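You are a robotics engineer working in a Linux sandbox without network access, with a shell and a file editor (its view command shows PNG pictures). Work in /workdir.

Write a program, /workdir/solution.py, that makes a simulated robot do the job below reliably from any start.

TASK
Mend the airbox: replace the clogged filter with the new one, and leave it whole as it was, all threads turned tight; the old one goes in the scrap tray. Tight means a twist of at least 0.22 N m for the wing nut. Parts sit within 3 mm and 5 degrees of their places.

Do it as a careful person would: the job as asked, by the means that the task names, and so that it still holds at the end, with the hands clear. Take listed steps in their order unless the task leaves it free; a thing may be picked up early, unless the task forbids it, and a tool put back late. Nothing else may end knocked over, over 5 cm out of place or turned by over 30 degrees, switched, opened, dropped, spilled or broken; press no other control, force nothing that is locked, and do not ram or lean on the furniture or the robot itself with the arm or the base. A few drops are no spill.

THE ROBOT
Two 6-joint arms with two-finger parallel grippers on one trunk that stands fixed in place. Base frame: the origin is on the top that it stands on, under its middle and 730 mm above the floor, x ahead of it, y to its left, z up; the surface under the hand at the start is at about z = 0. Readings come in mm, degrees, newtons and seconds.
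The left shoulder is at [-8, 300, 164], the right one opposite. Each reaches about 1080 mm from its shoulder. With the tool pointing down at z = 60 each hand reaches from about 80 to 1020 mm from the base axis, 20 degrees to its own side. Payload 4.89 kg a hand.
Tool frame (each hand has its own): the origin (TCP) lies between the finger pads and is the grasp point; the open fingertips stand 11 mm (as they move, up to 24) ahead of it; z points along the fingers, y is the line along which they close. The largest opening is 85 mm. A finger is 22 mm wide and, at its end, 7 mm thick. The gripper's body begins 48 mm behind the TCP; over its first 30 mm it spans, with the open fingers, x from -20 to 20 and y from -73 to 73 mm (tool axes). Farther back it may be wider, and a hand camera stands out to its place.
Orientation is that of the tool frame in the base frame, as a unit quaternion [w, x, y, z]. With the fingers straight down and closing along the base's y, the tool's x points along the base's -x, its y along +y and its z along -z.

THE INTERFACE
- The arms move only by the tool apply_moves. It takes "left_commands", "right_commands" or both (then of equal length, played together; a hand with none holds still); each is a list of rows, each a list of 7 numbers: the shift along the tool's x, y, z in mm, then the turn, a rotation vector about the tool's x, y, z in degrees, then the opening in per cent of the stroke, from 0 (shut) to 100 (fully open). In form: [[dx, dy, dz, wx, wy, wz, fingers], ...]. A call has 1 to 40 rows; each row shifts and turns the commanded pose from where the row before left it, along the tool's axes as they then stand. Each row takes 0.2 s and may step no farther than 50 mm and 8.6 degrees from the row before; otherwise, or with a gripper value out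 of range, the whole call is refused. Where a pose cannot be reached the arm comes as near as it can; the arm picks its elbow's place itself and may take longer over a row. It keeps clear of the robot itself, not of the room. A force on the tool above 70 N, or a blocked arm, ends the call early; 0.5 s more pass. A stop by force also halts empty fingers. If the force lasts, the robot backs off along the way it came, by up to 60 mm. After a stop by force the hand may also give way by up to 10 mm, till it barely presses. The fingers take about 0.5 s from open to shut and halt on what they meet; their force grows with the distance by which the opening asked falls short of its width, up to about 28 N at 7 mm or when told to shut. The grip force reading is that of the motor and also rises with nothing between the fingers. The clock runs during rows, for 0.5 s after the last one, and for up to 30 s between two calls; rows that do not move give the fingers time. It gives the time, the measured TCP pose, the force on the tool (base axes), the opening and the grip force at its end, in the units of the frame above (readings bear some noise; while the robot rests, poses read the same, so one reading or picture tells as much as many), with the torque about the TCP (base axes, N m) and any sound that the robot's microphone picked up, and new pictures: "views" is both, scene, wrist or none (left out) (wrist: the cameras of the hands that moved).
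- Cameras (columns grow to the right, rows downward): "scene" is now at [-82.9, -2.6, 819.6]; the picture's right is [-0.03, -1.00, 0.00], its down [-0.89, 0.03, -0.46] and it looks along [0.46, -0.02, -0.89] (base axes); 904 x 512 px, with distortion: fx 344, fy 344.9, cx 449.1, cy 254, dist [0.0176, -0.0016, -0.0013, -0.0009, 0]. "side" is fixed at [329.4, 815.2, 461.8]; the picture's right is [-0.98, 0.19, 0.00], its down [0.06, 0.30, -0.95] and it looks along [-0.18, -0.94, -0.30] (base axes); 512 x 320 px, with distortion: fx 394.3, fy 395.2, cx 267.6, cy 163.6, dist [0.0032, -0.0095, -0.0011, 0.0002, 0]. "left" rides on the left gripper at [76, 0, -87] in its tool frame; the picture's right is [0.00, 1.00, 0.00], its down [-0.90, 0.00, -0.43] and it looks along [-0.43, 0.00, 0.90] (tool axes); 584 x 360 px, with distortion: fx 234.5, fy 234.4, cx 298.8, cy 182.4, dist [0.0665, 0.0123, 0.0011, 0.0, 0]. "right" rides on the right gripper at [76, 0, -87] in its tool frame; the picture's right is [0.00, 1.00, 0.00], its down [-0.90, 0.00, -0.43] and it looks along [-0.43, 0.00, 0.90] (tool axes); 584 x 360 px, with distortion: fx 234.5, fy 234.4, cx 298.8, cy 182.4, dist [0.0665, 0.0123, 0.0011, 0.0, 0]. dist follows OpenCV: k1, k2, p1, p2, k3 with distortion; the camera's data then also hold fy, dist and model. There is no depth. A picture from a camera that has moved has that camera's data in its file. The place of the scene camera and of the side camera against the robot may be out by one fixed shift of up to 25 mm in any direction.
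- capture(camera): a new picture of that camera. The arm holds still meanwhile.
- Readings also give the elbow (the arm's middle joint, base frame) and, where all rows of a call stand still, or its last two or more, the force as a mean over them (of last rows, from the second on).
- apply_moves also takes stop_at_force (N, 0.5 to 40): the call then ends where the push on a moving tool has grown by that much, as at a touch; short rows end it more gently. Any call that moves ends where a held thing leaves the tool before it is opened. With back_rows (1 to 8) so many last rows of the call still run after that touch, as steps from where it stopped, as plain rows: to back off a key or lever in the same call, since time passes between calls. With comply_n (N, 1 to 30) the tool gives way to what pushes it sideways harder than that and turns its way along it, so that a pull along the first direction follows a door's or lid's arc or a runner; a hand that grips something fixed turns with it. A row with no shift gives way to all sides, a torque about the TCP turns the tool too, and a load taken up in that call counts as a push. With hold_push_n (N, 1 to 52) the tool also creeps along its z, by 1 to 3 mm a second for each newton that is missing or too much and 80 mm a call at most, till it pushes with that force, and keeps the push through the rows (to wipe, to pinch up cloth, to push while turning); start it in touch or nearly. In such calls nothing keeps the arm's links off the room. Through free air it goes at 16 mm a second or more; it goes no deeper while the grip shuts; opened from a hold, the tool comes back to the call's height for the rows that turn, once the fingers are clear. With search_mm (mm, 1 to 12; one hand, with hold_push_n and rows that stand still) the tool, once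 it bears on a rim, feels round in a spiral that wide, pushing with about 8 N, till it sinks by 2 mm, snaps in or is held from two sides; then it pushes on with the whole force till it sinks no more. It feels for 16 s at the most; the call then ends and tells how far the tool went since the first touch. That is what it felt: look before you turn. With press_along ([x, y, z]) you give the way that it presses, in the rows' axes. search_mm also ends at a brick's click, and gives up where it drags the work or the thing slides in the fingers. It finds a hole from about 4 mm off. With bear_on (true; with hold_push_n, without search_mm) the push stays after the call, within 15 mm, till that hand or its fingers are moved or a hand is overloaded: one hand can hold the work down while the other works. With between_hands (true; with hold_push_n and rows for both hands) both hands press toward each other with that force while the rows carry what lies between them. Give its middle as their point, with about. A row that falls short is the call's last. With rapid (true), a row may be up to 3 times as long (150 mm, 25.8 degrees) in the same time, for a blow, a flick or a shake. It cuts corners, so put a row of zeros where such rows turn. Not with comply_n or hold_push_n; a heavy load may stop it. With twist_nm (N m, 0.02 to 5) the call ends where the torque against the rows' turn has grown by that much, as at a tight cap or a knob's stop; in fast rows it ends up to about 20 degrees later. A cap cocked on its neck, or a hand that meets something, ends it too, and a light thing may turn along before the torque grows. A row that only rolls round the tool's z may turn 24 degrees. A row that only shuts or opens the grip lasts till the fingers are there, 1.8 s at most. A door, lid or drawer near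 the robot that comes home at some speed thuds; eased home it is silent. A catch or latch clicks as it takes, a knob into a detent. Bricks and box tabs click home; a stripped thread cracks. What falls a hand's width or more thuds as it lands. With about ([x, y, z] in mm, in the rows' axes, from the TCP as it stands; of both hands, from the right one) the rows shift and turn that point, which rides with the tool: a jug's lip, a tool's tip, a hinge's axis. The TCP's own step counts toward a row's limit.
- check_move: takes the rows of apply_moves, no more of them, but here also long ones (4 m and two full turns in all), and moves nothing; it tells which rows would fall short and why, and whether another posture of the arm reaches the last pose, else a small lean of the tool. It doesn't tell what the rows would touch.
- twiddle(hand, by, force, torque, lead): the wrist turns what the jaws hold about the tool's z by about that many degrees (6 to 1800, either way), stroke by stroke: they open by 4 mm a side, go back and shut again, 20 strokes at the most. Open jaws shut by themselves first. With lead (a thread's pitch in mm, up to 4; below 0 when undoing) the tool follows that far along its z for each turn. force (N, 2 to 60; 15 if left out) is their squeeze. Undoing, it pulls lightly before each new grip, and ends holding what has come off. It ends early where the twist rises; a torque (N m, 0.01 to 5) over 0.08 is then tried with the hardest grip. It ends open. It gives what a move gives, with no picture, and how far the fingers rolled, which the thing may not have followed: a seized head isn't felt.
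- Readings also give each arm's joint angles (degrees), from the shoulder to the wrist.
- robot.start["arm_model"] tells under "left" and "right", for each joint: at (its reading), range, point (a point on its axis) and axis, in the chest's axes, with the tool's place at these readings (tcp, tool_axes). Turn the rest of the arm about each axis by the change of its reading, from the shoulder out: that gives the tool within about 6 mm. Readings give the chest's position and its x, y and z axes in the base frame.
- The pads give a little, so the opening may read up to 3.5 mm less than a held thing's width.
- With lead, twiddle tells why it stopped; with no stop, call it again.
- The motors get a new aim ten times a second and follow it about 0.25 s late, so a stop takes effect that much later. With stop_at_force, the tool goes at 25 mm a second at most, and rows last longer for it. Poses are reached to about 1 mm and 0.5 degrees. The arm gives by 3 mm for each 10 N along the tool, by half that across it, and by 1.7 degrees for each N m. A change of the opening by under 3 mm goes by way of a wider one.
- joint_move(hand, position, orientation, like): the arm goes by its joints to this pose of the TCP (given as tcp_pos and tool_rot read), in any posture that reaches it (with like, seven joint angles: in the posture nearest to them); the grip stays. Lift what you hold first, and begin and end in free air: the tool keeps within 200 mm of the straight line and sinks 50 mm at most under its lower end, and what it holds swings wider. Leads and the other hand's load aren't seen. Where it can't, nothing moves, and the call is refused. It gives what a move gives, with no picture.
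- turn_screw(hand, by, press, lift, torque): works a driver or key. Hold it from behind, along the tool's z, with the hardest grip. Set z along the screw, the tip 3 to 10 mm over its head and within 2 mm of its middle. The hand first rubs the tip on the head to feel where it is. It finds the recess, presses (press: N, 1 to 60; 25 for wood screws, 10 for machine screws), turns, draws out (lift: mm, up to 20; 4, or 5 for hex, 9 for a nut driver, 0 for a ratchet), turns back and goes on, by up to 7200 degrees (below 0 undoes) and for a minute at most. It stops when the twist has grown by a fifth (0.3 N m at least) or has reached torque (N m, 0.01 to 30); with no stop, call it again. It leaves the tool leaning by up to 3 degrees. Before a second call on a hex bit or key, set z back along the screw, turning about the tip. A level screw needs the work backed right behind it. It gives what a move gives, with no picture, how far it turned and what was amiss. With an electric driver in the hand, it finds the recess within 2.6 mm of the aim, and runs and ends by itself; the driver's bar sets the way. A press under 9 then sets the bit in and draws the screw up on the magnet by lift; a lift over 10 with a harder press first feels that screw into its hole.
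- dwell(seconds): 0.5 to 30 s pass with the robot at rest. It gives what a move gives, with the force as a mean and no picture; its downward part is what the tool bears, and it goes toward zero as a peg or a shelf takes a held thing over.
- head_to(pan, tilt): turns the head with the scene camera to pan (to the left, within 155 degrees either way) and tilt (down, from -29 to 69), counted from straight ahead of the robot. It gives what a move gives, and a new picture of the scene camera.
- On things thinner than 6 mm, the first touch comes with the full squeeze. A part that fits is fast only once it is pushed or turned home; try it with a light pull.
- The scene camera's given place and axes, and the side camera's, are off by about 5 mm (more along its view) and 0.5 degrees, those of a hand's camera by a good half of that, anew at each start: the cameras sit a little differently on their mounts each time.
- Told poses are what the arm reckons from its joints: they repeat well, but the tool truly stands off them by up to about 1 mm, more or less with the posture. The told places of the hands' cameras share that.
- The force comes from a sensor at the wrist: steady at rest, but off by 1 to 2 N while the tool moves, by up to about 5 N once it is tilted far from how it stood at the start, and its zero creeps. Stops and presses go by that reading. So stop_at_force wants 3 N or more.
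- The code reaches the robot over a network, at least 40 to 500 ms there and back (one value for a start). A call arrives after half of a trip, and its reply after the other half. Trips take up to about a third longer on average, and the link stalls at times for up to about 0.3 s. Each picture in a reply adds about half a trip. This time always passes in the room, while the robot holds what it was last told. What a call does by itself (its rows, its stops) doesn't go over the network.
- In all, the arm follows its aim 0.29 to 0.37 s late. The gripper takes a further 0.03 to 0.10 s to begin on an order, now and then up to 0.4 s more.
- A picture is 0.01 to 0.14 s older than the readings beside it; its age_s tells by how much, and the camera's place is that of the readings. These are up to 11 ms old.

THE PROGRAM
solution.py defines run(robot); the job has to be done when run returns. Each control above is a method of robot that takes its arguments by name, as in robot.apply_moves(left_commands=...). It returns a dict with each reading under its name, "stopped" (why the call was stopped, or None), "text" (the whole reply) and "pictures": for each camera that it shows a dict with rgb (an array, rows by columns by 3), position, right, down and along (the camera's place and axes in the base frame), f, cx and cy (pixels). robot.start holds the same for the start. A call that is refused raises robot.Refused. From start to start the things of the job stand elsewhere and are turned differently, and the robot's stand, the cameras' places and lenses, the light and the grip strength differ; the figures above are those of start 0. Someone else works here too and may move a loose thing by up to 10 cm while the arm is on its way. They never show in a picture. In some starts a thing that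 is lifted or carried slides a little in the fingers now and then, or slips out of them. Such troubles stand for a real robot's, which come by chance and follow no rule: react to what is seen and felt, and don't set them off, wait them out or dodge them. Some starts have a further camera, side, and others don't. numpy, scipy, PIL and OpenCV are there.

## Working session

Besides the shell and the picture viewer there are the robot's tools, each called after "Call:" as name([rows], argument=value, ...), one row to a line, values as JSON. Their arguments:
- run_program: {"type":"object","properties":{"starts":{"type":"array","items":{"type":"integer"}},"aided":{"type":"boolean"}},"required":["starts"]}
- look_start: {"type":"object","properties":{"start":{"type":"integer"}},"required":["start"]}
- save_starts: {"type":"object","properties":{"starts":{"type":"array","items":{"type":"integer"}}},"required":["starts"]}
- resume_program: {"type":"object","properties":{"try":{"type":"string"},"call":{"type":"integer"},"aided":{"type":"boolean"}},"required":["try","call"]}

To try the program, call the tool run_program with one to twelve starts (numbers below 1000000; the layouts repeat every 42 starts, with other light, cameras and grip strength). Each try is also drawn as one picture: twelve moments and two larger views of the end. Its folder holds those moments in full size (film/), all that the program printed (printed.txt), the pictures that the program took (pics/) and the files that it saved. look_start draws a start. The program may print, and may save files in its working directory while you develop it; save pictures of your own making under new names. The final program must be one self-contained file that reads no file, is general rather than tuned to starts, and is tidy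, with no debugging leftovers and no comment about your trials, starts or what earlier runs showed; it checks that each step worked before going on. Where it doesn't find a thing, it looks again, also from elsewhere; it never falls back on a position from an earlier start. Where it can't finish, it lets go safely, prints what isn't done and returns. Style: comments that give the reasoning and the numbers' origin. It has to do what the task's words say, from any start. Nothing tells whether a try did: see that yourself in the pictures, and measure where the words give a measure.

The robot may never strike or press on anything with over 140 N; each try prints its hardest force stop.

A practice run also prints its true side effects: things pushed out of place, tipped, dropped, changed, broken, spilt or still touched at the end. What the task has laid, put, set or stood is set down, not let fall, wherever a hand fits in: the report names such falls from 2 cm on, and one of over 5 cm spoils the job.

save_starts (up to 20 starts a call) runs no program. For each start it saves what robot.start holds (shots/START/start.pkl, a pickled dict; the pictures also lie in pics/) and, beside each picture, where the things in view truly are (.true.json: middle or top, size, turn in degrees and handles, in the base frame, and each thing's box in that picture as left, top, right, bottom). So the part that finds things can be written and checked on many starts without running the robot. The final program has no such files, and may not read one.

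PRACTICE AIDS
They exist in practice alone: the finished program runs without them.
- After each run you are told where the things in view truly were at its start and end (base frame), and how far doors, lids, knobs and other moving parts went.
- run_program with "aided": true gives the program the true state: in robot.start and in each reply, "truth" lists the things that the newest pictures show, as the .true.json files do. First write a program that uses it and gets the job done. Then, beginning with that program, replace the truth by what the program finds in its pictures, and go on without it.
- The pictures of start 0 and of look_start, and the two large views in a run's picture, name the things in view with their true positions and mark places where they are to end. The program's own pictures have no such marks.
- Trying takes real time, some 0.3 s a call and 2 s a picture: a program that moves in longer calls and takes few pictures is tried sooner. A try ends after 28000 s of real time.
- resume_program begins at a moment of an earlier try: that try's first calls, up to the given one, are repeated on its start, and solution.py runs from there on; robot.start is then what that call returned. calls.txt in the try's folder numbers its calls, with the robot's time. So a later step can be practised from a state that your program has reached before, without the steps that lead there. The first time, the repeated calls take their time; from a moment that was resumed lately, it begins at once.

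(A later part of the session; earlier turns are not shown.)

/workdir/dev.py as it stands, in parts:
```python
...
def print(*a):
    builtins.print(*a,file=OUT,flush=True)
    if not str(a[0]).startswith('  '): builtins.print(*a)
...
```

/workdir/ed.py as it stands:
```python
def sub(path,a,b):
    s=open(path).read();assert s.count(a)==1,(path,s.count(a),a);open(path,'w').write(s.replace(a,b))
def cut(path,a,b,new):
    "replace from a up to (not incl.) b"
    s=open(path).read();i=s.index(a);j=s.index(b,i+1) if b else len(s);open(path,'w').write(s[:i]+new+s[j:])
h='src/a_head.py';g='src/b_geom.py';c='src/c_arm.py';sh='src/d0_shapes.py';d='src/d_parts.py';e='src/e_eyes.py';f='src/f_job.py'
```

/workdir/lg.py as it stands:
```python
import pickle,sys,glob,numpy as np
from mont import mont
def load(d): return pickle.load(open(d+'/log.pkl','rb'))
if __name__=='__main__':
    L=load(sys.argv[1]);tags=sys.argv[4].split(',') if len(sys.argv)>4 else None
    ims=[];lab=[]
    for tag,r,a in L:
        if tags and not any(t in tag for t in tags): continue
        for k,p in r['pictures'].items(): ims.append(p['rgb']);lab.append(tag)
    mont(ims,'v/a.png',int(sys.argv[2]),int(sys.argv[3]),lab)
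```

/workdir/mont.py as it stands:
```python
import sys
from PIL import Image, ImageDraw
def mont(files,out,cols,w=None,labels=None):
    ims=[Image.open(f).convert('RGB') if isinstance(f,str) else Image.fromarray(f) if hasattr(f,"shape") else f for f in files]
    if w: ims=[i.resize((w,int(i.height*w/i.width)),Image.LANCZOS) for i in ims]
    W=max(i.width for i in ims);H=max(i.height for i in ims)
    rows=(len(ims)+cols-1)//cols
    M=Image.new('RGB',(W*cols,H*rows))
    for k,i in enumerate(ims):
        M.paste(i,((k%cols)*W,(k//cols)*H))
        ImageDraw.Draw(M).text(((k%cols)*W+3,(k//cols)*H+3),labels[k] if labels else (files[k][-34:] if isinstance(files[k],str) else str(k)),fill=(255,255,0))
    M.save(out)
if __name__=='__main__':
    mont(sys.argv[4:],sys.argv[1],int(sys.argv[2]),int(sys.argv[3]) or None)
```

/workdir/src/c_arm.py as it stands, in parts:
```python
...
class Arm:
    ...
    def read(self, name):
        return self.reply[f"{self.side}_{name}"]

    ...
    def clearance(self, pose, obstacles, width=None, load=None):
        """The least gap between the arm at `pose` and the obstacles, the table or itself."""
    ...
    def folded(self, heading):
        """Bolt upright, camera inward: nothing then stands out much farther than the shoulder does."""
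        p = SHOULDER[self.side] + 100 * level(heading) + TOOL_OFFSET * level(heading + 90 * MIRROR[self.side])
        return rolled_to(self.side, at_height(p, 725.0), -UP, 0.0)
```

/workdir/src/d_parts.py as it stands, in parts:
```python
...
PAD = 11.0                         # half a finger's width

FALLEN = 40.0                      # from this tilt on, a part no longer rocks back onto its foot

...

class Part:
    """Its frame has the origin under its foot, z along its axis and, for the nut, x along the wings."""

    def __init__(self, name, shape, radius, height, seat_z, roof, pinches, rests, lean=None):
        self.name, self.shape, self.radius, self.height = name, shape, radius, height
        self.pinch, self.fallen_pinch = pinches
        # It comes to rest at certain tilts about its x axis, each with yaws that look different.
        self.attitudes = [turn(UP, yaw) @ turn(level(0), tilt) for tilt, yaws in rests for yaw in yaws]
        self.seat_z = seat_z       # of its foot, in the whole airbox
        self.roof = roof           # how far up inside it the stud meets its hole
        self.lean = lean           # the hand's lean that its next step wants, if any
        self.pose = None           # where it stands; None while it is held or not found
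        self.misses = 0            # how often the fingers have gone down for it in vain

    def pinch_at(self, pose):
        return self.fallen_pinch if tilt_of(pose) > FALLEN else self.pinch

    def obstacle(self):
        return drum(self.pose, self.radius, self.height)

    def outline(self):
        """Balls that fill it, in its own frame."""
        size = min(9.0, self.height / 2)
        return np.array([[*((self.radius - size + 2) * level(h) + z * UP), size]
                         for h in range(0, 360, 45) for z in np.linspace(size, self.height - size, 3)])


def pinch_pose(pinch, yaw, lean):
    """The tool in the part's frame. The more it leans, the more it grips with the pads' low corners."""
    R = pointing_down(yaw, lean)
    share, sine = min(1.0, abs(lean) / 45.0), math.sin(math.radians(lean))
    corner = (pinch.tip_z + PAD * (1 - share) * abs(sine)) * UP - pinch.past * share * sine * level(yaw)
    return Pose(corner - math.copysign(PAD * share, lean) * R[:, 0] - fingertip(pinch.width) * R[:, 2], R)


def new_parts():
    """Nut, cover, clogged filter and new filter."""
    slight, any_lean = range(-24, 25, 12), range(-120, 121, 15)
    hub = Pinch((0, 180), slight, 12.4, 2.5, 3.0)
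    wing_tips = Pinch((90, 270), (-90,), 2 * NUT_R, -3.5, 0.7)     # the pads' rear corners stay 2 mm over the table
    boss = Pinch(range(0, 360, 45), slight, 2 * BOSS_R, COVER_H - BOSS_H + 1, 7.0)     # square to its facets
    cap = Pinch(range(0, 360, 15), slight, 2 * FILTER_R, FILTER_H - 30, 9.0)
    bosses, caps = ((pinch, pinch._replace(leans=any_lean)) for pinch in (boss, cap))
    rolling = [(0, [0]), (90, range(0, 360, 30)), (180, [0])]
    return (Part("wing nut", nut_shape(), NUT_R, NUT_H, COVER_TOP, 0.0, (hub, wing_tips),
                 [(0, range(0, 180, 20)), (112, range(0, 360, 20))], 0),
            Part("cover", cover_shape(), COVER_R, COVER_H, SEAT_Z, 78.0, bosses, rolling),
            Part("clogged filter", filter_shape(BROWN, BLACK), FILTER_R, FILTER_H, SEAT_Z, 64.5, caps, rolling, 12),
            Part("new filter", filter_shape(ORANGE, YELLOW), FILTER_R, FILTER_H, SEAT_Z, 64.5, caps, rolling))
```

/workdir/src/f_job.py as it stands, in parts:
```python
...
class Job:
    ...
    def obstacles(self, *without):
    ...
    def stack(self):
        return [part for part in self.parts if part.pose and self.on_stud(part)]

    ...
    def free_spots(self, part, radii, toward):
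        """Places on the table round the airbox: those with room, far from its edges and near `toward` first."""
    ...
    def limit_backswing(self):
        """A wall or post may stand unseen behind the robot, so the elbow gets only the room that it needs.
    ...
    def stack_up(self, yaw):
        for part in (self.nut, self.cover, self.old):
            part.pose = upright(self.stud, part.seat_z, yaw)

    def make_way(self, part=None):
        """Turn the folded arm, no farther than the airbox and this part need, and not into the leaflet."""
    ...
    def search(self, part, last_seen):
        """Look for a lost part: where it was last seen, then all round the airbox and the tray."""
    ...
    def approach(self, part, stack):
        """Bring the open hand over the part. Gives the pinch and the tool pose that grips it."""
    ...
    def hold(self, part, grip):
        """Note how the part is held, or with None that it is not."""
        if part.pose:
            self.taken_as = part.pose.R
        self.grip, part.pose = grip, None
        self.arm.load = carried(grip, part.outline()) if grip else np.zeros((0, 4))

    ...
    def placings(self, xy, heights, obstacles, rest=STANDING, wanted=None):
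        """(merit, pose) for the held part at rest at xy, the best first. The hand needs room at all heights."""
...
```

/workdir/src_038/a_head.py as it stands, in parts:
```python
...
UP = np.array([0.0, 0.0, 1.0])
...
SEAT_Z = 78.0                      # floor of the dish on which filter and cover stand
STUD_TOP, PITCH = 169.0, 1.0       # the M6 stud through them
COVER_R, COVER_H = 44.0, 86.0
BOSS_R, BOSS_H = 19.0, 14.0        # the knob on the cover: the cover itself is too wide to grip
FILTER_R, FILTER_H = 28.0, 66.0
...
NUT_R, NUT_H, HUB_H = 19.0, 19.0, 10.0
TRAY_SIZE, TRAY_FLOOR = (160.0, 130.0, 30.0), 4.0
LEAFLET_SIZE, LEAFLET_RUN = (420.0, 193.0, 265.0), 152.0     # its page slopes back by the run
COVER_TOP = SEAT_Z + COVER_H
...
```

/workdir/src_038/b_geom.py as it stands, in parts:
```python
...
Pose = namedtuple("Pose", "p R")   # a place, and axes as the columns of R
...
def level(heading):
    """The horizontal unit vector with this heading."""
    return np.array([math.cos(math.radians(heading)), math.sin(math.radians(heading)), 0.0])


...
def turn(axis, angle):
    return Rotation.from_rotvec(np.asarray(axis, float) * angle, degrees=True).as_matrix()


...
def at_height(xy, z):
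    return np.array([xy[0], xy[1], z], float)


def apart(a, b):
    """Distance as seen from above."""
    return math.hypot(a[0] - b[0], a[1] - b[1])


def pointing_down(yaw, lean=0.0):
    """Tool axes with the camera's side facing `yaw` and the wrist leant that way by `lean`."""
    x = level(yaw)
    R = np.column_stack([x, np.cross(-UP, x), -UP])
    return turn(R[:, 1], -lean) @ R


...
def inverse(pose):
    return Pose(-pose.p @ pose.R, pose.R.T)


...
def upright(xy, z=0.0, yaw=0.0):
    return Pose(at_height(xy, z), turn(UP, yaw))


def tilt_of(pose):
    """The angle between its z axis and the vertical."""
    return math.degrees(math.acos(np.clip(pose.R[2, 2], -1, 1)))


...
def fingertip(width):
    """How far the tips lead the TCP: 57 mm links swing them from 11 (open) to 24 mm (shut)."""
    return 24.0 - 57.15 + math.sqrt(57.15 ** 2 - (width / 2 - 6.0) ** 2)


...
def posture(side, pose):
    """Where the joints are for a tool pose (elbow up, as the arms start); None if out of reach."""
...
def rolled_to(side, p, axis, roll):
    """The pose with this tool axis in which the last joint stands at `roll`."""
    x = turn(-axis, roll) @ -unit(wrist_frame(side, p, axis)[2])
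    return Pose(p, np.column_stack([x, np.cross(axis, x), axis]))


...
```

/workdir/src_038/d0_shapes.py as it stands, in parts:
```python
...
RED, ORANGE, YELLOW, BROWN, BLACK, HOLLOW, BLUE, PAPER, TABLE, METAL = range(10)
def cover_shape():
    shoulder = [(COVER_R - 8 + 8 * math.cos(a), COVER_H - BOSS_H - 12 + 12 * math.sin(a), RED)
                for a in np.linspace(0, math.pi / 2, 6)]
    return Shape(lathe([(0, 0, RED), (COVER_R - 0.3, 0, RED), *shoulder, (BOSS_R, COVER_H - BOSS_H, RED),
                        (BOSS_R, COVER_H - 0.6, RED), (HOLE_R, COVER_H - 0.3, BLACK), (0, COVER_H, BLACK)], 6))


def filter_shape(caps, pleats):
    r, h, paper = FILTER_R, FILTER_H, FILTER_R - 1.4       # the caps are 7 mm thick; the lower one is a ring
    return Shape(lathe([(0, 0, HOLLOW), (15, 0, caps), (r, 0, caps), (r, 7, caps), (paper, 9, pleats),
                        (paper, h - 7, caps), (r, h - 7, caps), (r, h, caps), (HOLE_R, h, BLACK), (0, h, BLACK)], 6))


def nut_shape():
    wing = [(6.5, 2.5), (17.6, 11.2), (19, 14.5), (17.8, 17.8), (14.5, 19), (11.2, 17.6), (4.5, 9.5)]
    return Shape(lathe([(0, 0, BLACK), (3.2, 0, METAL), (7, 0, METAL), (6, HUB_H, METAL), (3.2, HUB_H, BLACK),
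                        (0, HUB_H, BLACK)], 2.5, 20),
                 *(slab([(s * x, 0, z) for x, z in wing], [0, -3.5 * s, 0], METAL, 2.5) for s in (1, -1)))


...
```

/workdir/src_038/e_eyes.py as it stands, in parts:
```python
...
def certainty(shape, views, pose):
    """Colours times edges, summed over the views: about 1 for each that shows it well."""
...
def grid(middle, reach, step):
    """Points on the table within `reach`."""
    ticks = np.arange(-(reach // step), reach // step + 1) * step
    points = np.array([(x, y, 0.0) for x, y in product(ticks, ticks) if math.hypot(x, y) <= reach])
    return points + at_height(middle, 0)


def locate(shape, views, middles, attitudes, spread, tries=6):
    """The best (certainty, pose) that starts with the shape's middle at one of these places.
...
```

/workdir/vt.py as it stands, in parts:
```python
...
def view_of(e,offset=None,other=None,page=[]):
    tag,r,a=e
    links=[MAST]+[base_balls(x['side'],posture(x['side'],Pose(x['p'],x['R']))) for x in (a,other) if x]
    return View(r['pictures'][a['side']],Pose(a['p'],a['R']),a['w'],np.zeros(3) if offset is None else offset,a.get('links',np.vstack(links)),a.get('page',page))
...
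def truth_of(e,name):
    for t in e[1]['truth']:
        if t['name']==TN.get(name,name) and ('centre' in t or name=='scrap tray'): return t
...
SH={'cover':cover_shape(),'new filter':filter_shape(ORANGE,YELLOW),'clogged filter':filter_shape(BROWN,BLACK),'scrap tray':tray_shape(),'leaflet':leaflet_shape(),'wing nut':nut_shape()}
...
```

View /workdir/v/a.png

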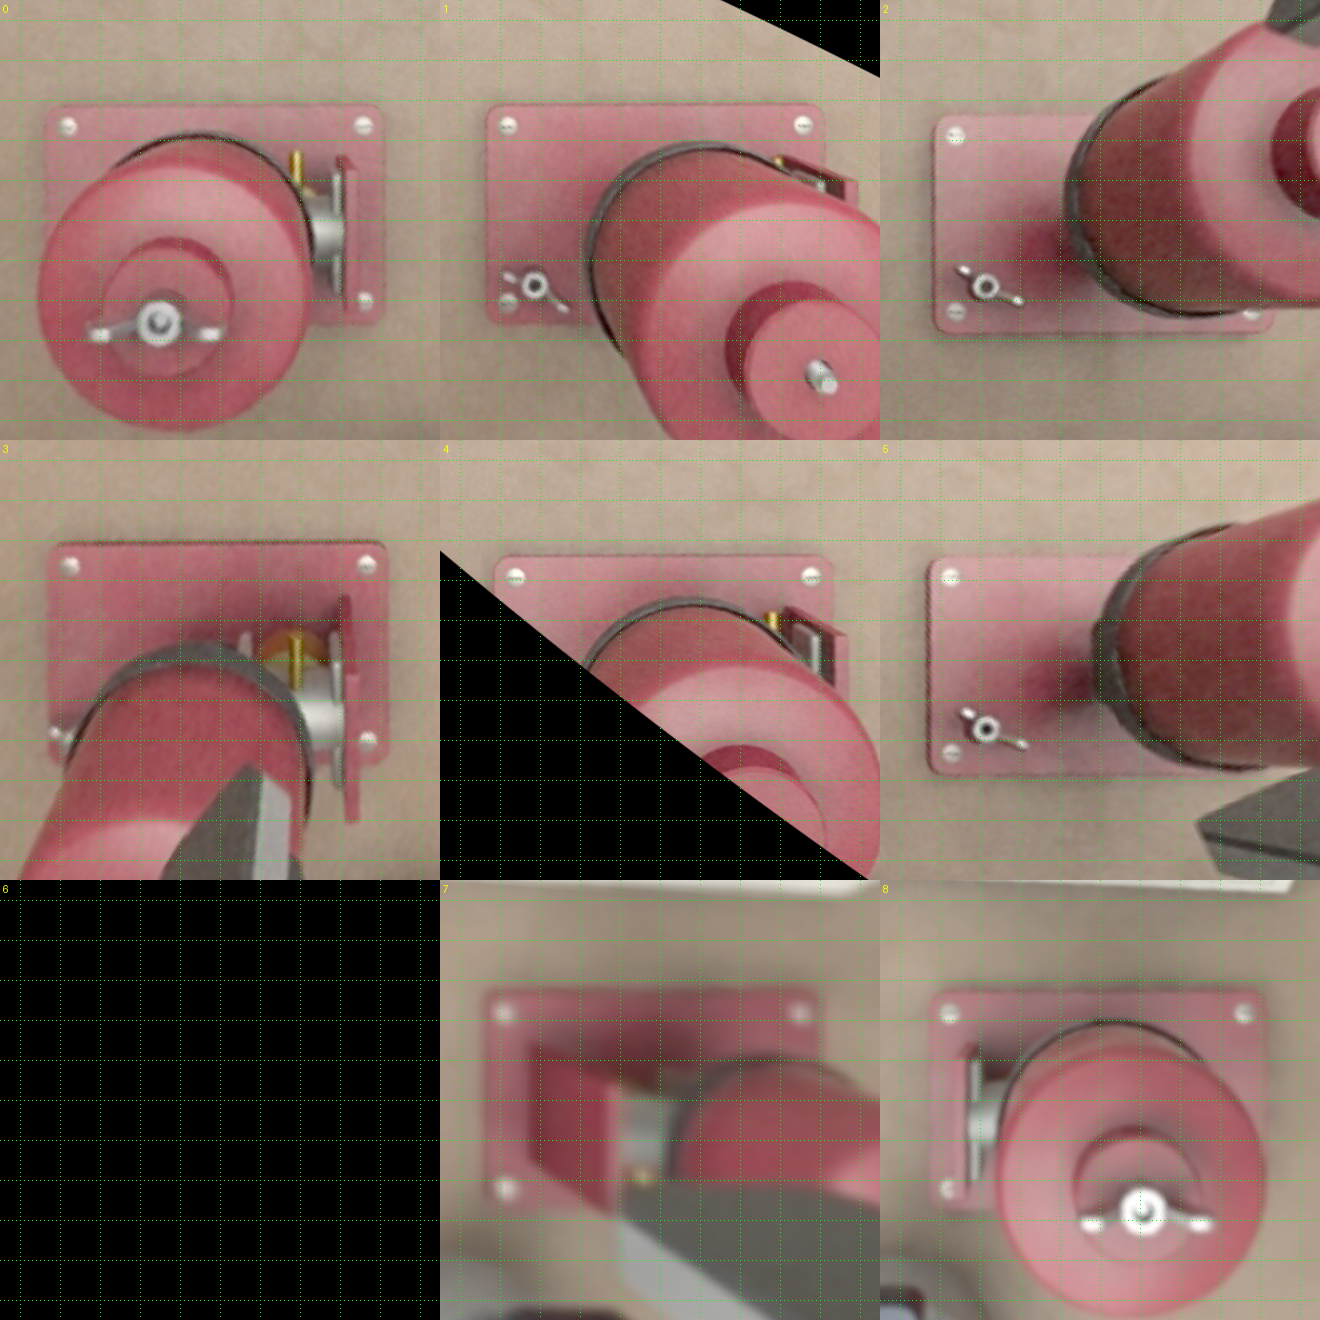

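```bash
cd /workdir && cat > t48.py <<'E'
from vt import *
import re,os
rows=[]
for d in sorted(glob.glob('runs/03[3-9]*')+glob.glob('runs/04[01]*')):
    if not os.path.exists(d+'/log.pkl'): continue
    lines=open(d+'/out.txt').read().split('\n');L=None
    for a,b in zip(lines,lines[1:]):
        if 'look_closely' in b and 'find_fallen' in a:
            m=re.search(r'#(\d+) find_fallen (.*?) \. \. .*-> \((-?[\d.]+), \[(.*?)\]/y(-?\d+)/t(\d+)',a)
            L=L or load(d);i=int(m[1]);t=truth_of(L[i],m[2]) or truth_of(L[i-1],m[2]);p=np.array(m[4].split(),float)
            ok=t is not None and apart(t['centre'],p)<(20 if 'nut' in m[2] else 55)
            rows.append((m[2],ok,float(m[3]),int(m[6]),int(p[2]),d[5:],i))
for name in ('wing nut','cover','clogged filter','new filter'):
  for ok in (True,False):
    r=sorted(x[2:] for x in rows if x[0]==name and x[1]==ok)
    print(name,ok,len(r),r[:12] if ok else r[-10:])
E
OMP_NUM_THREADS=1 python3 t48.py
```

```text
wing nut True 370 [(0.12, 17, -1, '034_start70', 32), (0.4, 112, 9, '038_start3', 67), (0.42, 112, 9, '038_start3', 28), (0.56, 1, 167, '041_start16', 17), (0.6, 112, 9, '038_start7', 18), (0.64, 2, 167, '041_start102', 17), (0.64, 2, 167, '041_start102', 29), (0.65, 0, 0, '038_start7', 132), (0.7, 2, 167, '041_start16', 13), (0.71, 2, 167, '041_start102', 21), (0.73, 0, 0, '038_start7', 118), (0.73, 2, 167, '041_start102', 37)]
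wing nut False 16 [(0.0, 112, 9, '041_start81', 25), (0.0, 112, 9, '041_start81', 27), (-0.0, 112, 9, '041_start81', 39), (0.15, 102, 3, '041_start81', 21), (0.16, 112, 9, '038_start3', 43), (0.18, 12, -1, '038_start3', 71), (0.21, 0, 0, '038_start7', 105), (0.25, 11, -2, '038_start3', 73), (0.25, 112, 9, '038_start3', 30), (0.34, 112, 9, '041_start81', 21)]
cover True 50 [(0.71, 91, 45, '040_start2', 38), (0.74, 93, 47, '040_start2', 22), (0.76, 32, 74, '041_start102', 63), (0.78, 89, 42, '040_start2', 15), (0.79, 91, 47, '040_start2', 30), (0.82, 32, 85, '041_start102', 67), (0.84, 178, 81, '040_start2', 79), (1.0, 180, 85, '040_start2', 74), (1.09, 179, 81, '040_start2', 85), (1.17, 173, 84, '040_start17', 80), (1.34, 179, 81, '040_start3', 36), (1.38, 176, 81, '040_start2', 68)]
cover False 11 [(1.54, 177, 81, '040_start3', 65), (1.54, 180, 85, '040_start2', 57), (1.72, 177, 80, '040_start3', 47), (1.72, 177, 81, '040_start3', 69), (1.74, 178, 80, '040_start3', 61), (1.75, 177, 81, '040_start3', 57), (1.81, 178, 81, '040_start17', 39), (1.82, 176, 80, '040_start3', 42), (1.84, 178, 81, '040_start3', 20), (1.88, 178, 81, '040_start17', 27)]
clogged filter True 8 [(0.96, 91, 27, '034_start27', 22), (0.96, 91, 27, '034_start27', 38), (1.01, 89, 26, '034_start27', 34), (1.02, 90, 27, '034_start27', 30), (1.03, 91, 27, '034_start27', 26), (1.04, 91, 26, '034_start27', 42), (1.05, 91, 26, '034_start27', 18), (1.15, 1, 0, '034_start47', 18)]
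clogged filter False 0 []
new filter True 28 [(1.03, 179, 65, '035_start7', 82), (1.15, 179, 64, '035_start7', 69), (1.23, 179, 65, '035_start7', 76), (1.25, 1, 0, '035_start7', 57), (1.33, 0, 0, '035_start3', 45), (1.4, 0, 0, '035_start3', 33), (1.45, 0, 0, '035_start17', 124), (1.51, 0, 0, '035_start17', 136), (1.64, 1, 0, '035_start7', 45), (1.65, 98, 35, '035_start7', 16), (2.12, 0, 0, '033_start23', 27), (2.26, 0, 0, '035_start17', 16)]
new filter False 1 [(1.67, 0, 0, '035_start3', 59)]
```

```bash
cd /workdir
cat > oj.py <<'E'
"offline job: job(side, stud, tray, leaflet, idle_heading)"
import glob,numpy as np,pickle,time
src=''.join(open(p).read() for p in sorted(glob.glob('src/[a-y]*_*.py')))
exec(compile(src,'all','exec'))
np.set_printoptions(precision=1,suppress=True,linewidth=200)
class FakeArm(Arm):
    def __init__(s,side,aim): s.side=side;s.aim=aim;s.opening=85.;s.load=np.zeros((0,4));s.w=85.;s.trail=[]
    pose=property(lambda s:s.aim);width=property(lambda s:s.w);roll=property(lambda s:posture(s.side,s.aim).roll)
    def accepts(s,path): return True
    def follow(s,path,rest=0,**o):
        path=list(path);s.trail+=path
        if path: s.aim=path[-1]
        return True
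TABLES={'A':((-70,-700),(630,500)),'B':((-330,-500),(370,700)),'C':((-130,-600),(570,600))}
def job(n):
    st=pickle.load(open(f'shots/{n}/start.pkl','rb'));import json
    T={}
    for f in glob.glob(f'shots/{n}/pics/*.true.json'):
        d=json.load(open(f))
        for t in (d if isinstance(d,list) else d.get('things',d.get('truth'))): T.setdefault(t['name'],t)
    j=Job.__new__(Job);j.parts=j.nut,j.cover,j.old,j.new=new_parts();j.grip=j.taken_as=None
    c=lambda k:T[k].get('centre') or T[k]['top']
    j.stud=at_height(c('airbox cover') if 'airbox cover' in T else (130,-100),0);j.cover_yaw=90.
    lay='A' if j.stud[1]<-50 else 'B' if j.stud[1]>50 else 'C'
    j.tray=upright({'A':(140,230),'B':(160,-230),'C':(360,-330)}[lay],0,90)
    j.leaflet=upright(c('leaflet'),0,T['leaflet']['yaw']) if 'leaflet' in T and lay!='B' else None
    j.table=tuple(np.array(x,float) for x in TABLES[lay]);j.stack_up(90.)
    if 'new filter' in T: j.new.pose=upright(c('new filter'))
    side='left' if lay=='A' else 'right';other='right' if lay=='A' else 'left'
    j.arm=FakeArm(side,rolled_to(side,at_height(j.stud,225),-UP,165));j.idle=FakeArm(other,None);j.idle.aim=j.idle.folded(0.)
    j.arms=[j.arm,j.idle];j.limit_backswing();j.make_way();j.lay=lay
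    j.regard=lambda part:None;j.has_moved=lambda part:False
    return j
E
cat > t49.py <<'E'
from oj import *
j=job(18);print(j.leaflet,j.new.pose.p)
nut=j.nut;j.hold(nut,inverse(pinch_pose(nut.pinch,0,0)));j.arm.w=12.4;j.arm.opening=0
spots=j.free_spots(nut,range(170,311,20),j.stud);ob=j.obstacles();print(len(spots))
for k,s in enumerate(spots):
    o=j.placings(s,(0,45),ob)
    if o: print(k,s,round(o[0][0]),round(apart(s,spots[0])),end='; ')
# no way
print()
j.hold(nut,None);nut.pose=upright((241.2,-227.2));j.arm.aim=Pose(np.array([239.2,-220.9,81.1]),pointing_down(99));j.arm.w=60.5;j.arm.opening=62
ob=j.obstacles()
for z in range(81,300,15): print(z,[round(j.arm.clearance(Pose(at_height(j.arm.aim.p,z),j.arm.aim.R),[o])) for o in ob])
print(j.approach(j.cover,j.stack()))
E
OMP_NUM_THREADS=1 python3 t49.py
```

```text
Pose(p=array([340.,  12.,   0.]), R=array([[-0.,  1.,  0.],
       [-1., -0.,  0.],
       [ 0.,  0.,  1.]])) [ 237. -342.    0.]
160
0 [130.  70.   0.] 22 0; 1 [159.5  67.4   0. ] 26 30; 4 [163.   87.1   0. ] 26 37; 6 [130.  90.   0.] 26 20; 7 [188.1  59.7   0. ] 26 59; 9 [100.5  67.4   0. ] 14 30; 12 [195.   78.5   0. ] 24 66; 15 [97.  87.1  0. ] 22 37; 19 [201.8  97.3   0. ] 19 77; 20 [166.5 106.8   0. ] 22 52; 22 [ 239.3 -230.2    0. ] -1 319; 24 [130. 110.   0.] 19 40; 29 [215.   47.2   0. ] 9 88; 32 [208.7 116.1   0. ] 14 91; 34 [ 93.5 106.8   0. ] 18 52; 37 [225.   64.5   0. ] 0 95; 39 [169.9 126.5   0. ] 2 69; 50 [229.2 172.5   0. ] 0 143; 54 [ 90.1 126.5   0. ] 2 69; 
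81 [114, 12, 185, 57, 81, 72, 46, 33, 55, 80, 33, 1]
96 [117, 12, 185, 58, 85, 75, 60, 38, 62, 82, 33, 3]
111 [121, 11, 185, 63, 88, 80, 75, 47, 72, 86, 33, 10]
126 [124, 9, 185, 70, 92, 86, 90, 57, 82, 92, 33, 18]
141 [127, 10, 185, 79, 97, 94, 105, 68, 94, 101, 33, 24]
156 [130, 7, 185, 90, 105, 104, 120, 80, 104, 110, 33, 31]
171 [132, 7, 185, 101, 113, 114, 135, 88, 108, 121, 33, 39]
186 [135, 6, 185, 114, 123, 125, 149, 92, 111, 132, 33, 46]
201 [137, 5, 185, 127, 134, 134, 164, 94, 116, 144, 33, 54]
216 [139, 5, 185, 140, 146, 137, 179, 99, 122, 156, 33, 61]
231 [141, 4, 185, 154, 158, 141, 194, 106, 130, 169, 33, 69]
246 [143, 4, 185, 168, 170, 147, 209, 114, 138, 183, 33, 76]
261 [144, 1, 185, 182, 183, 154, 224, 123, 148, 196, 33, 84]
276 [145, -6, 185, 196, 196, 162, 239, 133, 159, 210, 33, 91]
291 [146, -12, 185, 210, 210, 170, 254, 144, 170, 224, 33, 99]
(Pinch(yaws=range(0, 360, 45), leans=range(-24, 25, 12), width=38.0, tip_z=73.0, past=7.0), Pose(p=array([ 130. , -100. ,  173.5]), R=array([[ 0.,  1.,  0.],
       [ 1., -0.,  0.],
       [ 0.,  0., -1.]])))
```

```bash
cd /workdir && cat > t50.py <<'E'
import glob,pickle,numpy as np,os,re
for d in sorted(glob.glob('runs/03[2-4]*')+glob.glob('runs/041*')):
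    if not os.path.exists(d+'/log.pkl'): continue
    L=pickle.load(open(d+'/log.pkl','rb'));P={}
    for e in L:
        for t in e[1]['truth'] or []:
            if t['name'] in('scrap tray','leaflet'): P.setdefault(t['name'],[]).append((t.get('centre') or t['top'])[:2])
    m={k:np.ptp(v,axis=0).max() for k,v in P.items()}
    lines=open(d+'/out.txt').read().split('\n');mv=[];last=None
    for l in lines:
        a=re.search(r'approach (.*?) \. -> \(P.*?, \[(.*?)\]',l)
        if a:
            p=np.array(a[2].split(),float)
            if last and last[0]==a[1] and np.hypot(*(p-last[1])[:2])>15: mv.append((a[1],int(np.hypot(*(p-last[1])[:2]))))
            last=(a[1],p)
        if 'take' in l: last=None
    if max(m.values(),default=0)>1 or mv: print(d,m,mv)
E
OMP_NUM_THREADS=1 python3 t50.py
```

```text
runs/041_start102 {'scrap tray': np.float64(0.0), 'leaflet': np.float64(0.0)} [('cover', 46)]
```

```bash
cd /workdir && cat > t50.py <<'E'
import glob,pickle,numpy as np,os,re
n=0
for d in sorted(glob.glob('runs/03[2-4]*')+glob.glob('runs/041*')):
    if not os.path.exists(d+'/log.pkl'): continue
    L=pickle.load(open(d+'/log.pkl','rb'));P={};mv=[];n+=1
    for e in L:
        for t in e[1]['truth'] or []:
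            c=np.array(t.get('centre') or t['top']);k=t['name']
            if k in P and c[2]<50 and abs(P[k][2]-c[2])<1 and np.hypot(*(P[k]-c)[:2])>8 and k!='scrap tray': mv.append((k,int(np.hypot(*(P[k]-c)[:2])),e[0][:28]))
            P[k]=c
    if mv: print(d,mv[:3])
print(n)
E
OMP_NUM_THREADS=1 python3 t50.py
```

```text
runs/032_start17 [('new filter', 84, 'has_moved new filter/take ne')]
runs/033_start16 [('wing nut', 78, 'look_twice/search wing nut'), ('wing nut', 219, 'has_moved wing nut/set_aside')]
runs/033_start20 [('wing nut', 26, 'look_twice/search wing nut')]
runs/033_start27 [('wing nut', 49, 'look_twice/search wing nut'), ('wing nut', 304, 'has_moved wing nut/set_aside')]
runs/033_start38 [('new filter', 67, 'has_moved new filter/take ne'), ('new filter', 29, 'has_moved new filter/take ne')]
runs/034_start23 [('wing nut', 84, 'has_moved wing nut/take wing')]
runs/034_start47 [('clogged filter', 58, 'look_twice/look_closely clog'), ('clogged filter', 21, 'look_twice/look_closely clog')]
runs/034_start59 [('wing nut', 59, 'has_moved wing nut/take wing')]
runs/034_start70 [('wing nut', 67, 'has_moved wing nut/take wing'), ('wing nut', 25, 'look_twice/look_closely wing')]
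runs/034_start79 [('wing nut', 64, 'has_moved wing nut/take wing')]
runs/034_start81 [('airbox cover', 1406, 'look_twice/search cover'), ('airbox cover', 81, 'look_twice/search cover')]
runs/041_start102 [('wing nut', 238, 'has_moved wing nut/set_aside'), ('wing nut', 306, 'has_moved wing nut/set_aside')]
runs/041_start13 [('wing nut', 262, 'has_moved wing nut/set_aside'), ('wing nut', 21, 'look_twice/search wing nut'), ('wing nut', 10, 'look_twice/search wing nut')]
39
```

```bash
cd /workdir && cat > t51.py <<'E'
from vt import *
sh=SH['scrap tray']
for d in sorted(glob.glob('runs/034*')+glob.glob('runs/041*')):
    L=load(d);out=[]
    for e in L:
        if 'clogged filter/scrap' in e[0] and ('stand' in e[0] or 'has_moved' in e[0]):
            t=truth_of(e,'scrap tray');T=upright(t.get('top') or t['centre'],0,t['yaw']);v=view_of(e);t0=time.time()
            s,p=locate(sh,[v],grid(T.p+[35,-22,0],140,20),[(turn(UP,y)@T.R,sh.middle[2]) for y in (-30,0,30)],(10,10,0,0,0,8))
            out.append(f"{e[0][:6]} {s:.2f} {apart(p.p,T.p):.0f} c{certainty(sh,[v],T):.2f} ({time.time()-t0:.1f}s)")
    print(d[5:],out)
E
OMP_NUM_THREADS=1 python3 t51.py
```

```text
034_start16 ['regard 0.16 68 c0.11 (0.1s)', 'has_mo 0.06 1 c0.04 (0.2s)']
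034_start23 ['regard 0.27 56 c-0.00 (0.1s)', 'has_mo 0.11 2 c0.05 (0.1s)']
034_start27 []
034_start46 ['regard 0.13 75 c0.01 (0.1s)', 'has_mo 0.08 83 c0.03 (0.1s)']
034_start47 ['regard 0.17 34 c-0.01 (0.1s)', 'has_mo 0.08 71 c0.06 (0.1s)']
034_start49 ['regard -0.01 3 c-0.01 (0.1s)', 'has_mo 0.08 3 c0.07 (0.1s)']
034_start52 ['regard 0.14 66 c0.01 (0.1s)', 'has_mo 0.05 4 c-0.00 (0.1s)']
034_start53 ['regard 0.00 213 c-0.01 (0.1s)', 'has_mo 0.16 3 c0.07 (0.1s)']
034_start59 ['regard 0.19 71 c0.09 (0.1s)', 'has_mo 0.15 3 c0.17 (0.1s)']
034_start70 ['regard 0.17 65 c0.04 (0.1s)', 'has_mo 0.07 2 c0.07 (0.1s)']
034_start79 ['regard 0.13 66 c0.04 (0.1s)', 'has_mo 0.11 2 c0.07 (0.1s)']
034_start81 ['regard 0.05 5 c-0.00 (0.1s)', 'has_mo 0.15 5 c-0.00 (0.1s)']
041_start100 ['regard 0.01 38 c0.04 (0.2s)', 'has_mo 0.00 210 c0.02 (0.2s)']
041_start101 ['regard 0.13 1 c0.10 (0.1s)', 'has_mo 0.14 1 c0.17 (0.2s)']
041_start102 ['regard 0.01 77 c0.05 (0.1s)', 'has_mo 0.04 1 c-0.00 (0.2s)']
041_start103 ['regard 0.01 59 c0.06 (0.2s)', 'has_mo 0.01 1 c0.01 (0.1s)']
041_start104 ['regard 0.02 64 c0.00 (0.2s)', 'has_mo 0.05 7 c-0.01 (0.1s)']
041_start13 ['regard 0.01 62 c0.02 (0.2s)', 'has_mo 0.00 195 c-0.01 (0.2s)']
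041_start16 []
041_start27 ['regard 0.01 96 c0.03 (0.1s)', 'has_mo 0.00 212 c-0.01 (0.1s)']
041_start38 ['regard 0.01 85 c0.03 (0.2s)', 'has_mo 0.02 3 c-0.01 (0.2s)']
041_start8 ['regard 0.07 36 c-0.00 (0.1s)', 'has_mo 0.04 1 c0.01 (0.1s)']
041_start81 []
041_start9 ['regard 0.10 70 c0.01 (0.1s)', 'has_mo 0.02 2 c0.01 (0.1s)']
```

```bash
cd /workdir && python3 - <<'E'
from ed import *
# --- sizes
sub(h,"""COVER_R, COVER_H = 44.0, 86.0
""","""COVER_R, COVER_H, WALL = 44.0, 86.0, 3.0
""")
sub(h,"""TRAY_SIZE, TRAY_FLOOR""","""PLATE_SIZE = (170.0, 110.0, 6.0)   # the airbox's base, centred on the stud
TRAY_SIZE, TRAY_FLOOR""")
# --- pinches
cut(d,"FALLEN = 40.0","class Part:",'''FALLEN, OVERTURNED = 40.0, 125.0   # tilts: it no longer rocks back onto its foot; its foot faces up

# A way to pinch a part: the headings and leans that the hand may have against it, the part's width there,
# how high over its foot the fingertips end, how far past its axis if they come from the side, and how far
# beside that axis they meet.
Pinch = namedtuple("Pinch", "yaws leans width tip_z past beside", defaults=[0.0])
ANYHOW = Pinch(range(0, 360, 15), (-12, 0, 12), 2 * NUT_R, 3.5, 0.0)     # only to move the nut, however it lies


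''')
sub(d,"        self.pinch, self.fallen_pinch = pinches\n","        self.pinch, self.fallen_pinch, self.overturned_pinch = pinches\n")
sub(d,"        return self.fallen_pinch if tilt_of(pose) > FALLEN else self.pinch\n",
"""        tilt = tilt_of(pose)
        return self.pinch if tilt < FALLEN else self.fallen_pinch if tilt < OVERTURNED else self.overturned_pinch
""")
cut(d,"def pinch_pose",None,'''def pinch_pose(pinch, yaw, lean):
    """The tool in the part's frame. The more it leans, the more it grips with the pads' low corners."""
    R = pointing_down(yaw, lean)
    share, sine = min(1.0, abs(lean) / 45.0), math.sin(math.radians(lean))
    corner = (pinch.tip_z + PAD * (1 - share) * abs(sine)) * UP - pinch.past * share * sine * level(yaw)
    return Pose(corner - R @ [math.copysign(PAD * share, lean), pinch.beside, fingertip(pinch.width)], R)


def new_parts():
    """Nut, cover, clogged filter and new filter."""
    slight, any_lean = range(-24, 25, 12), range(-120, 121, 15)
    hub = Pinch((0, 180), slight, 12.4, 2.5, 3.0)
    wing_tips = Pinch((90, 270), (-90,), 2 * NUT_R, -3.5, 0.7)     # the pads' rear corners stay 2 mm over the table
    boss = Pinch(range(0, 360, 45), slight, 2 * BOSS_R, COVER_H - BOSS_H + 1, 7.0)     # square to its facets
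    rim = Pinch(range(0, 360, 15), (-135, 135), WALL, 4.0, 12.0, COVER_R - WALL)       # one finger goes inside
    cap = Pinch(range(0, 360, 15), slight, 2 * FILTER_R, FILTER_H - 30, 9.0)
    caps = cap, cap._replace(leans=any_lean), cap._replace(leans=any_lean)
    rolling = [(0, [0]), (90, range(0, 360, 30)), (180, [0])]
    return (Part("wing nut", nut_shape(), NUT_R, NUT_H, COVER_TOP, 0.0, (hub, wing_tips, wing_tips),
                 [(0, range(0, 180, 20)), (112, range(0, 360, 20))], 0),
            Part("cover", cover_shape(), COVER_R, COVER_H, SEAT_Z, 78.0, (boss, boss._replace(leans=any_lean), rim),
                 rolling + [(142, range(0, 360, 30))]),
            Part("clogged filter", filter_shape(BROWN, BLACK), FILTER_R, FILTER_H, SEAT_Z, 64.5, caps, rolling, 12),
            Part("new filter", filter_shape(ORANGE, YELLOW), FILTER_R, FILTER_H, SEAT_Z, 64.5, caps, rolling))
''')
E
cat > t52.py <<'E'
from oj import *
c=new_parts()[1]
for lean in (-135,135,-120,150):
    p=pinch_pose(c.overturned_pinch,0,lean);tip=fingertip(3)
    print(lean,p.p,'z',p.R[:,2],'x',p.R[:,0],'corners',[p.p+p.R@[a,0,b] for a in (-11,11) for b in (tip,tip-38)])
E
python3 t52.py
```

```text
-135 [-16.1  41.   -5.1] z [0.7 0.  0.7] x [-0.7  0.   0.7] corners [array([ 8.5, 41. ,  4. ]), array([-18.4,  41. , -22.9]), array([-7.1, 41. , 19.6]), array([-33.9,  41. ,  -7.3])]
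135 [16.1 41.  -5.1] z [-0.7  0.   0.7] x [-0.7  0.  -0.7] corners [array([ 7.1, 41. , 19.6]), array([33.9, 41. , -7.3]), array([-8.5, 41. ,  4. ]), array([ 18.4,  41. , -22.9])]
-120 [-15.7  41.    1.6] z [0.9 0.  0.5] x [-0.5  0.   0.9] corners [array([10.4, 41. ,  4. ]), array([-22.5,  41. , -15. ]), array([-0.6, 41. , 23.1]), array([-33.5,  41. ,   4.1])]
150 [ 15.4  41.  -11.1] z [-0.5  0.   0.9] x [-0.9  0.  -0.5] corners [array([13.1, 41. , 15. ]), array([ 32.1,  41. , -17.9]), array([-6., 41.,  4.]), array([ 13. ,  41. , -28.9])]
```

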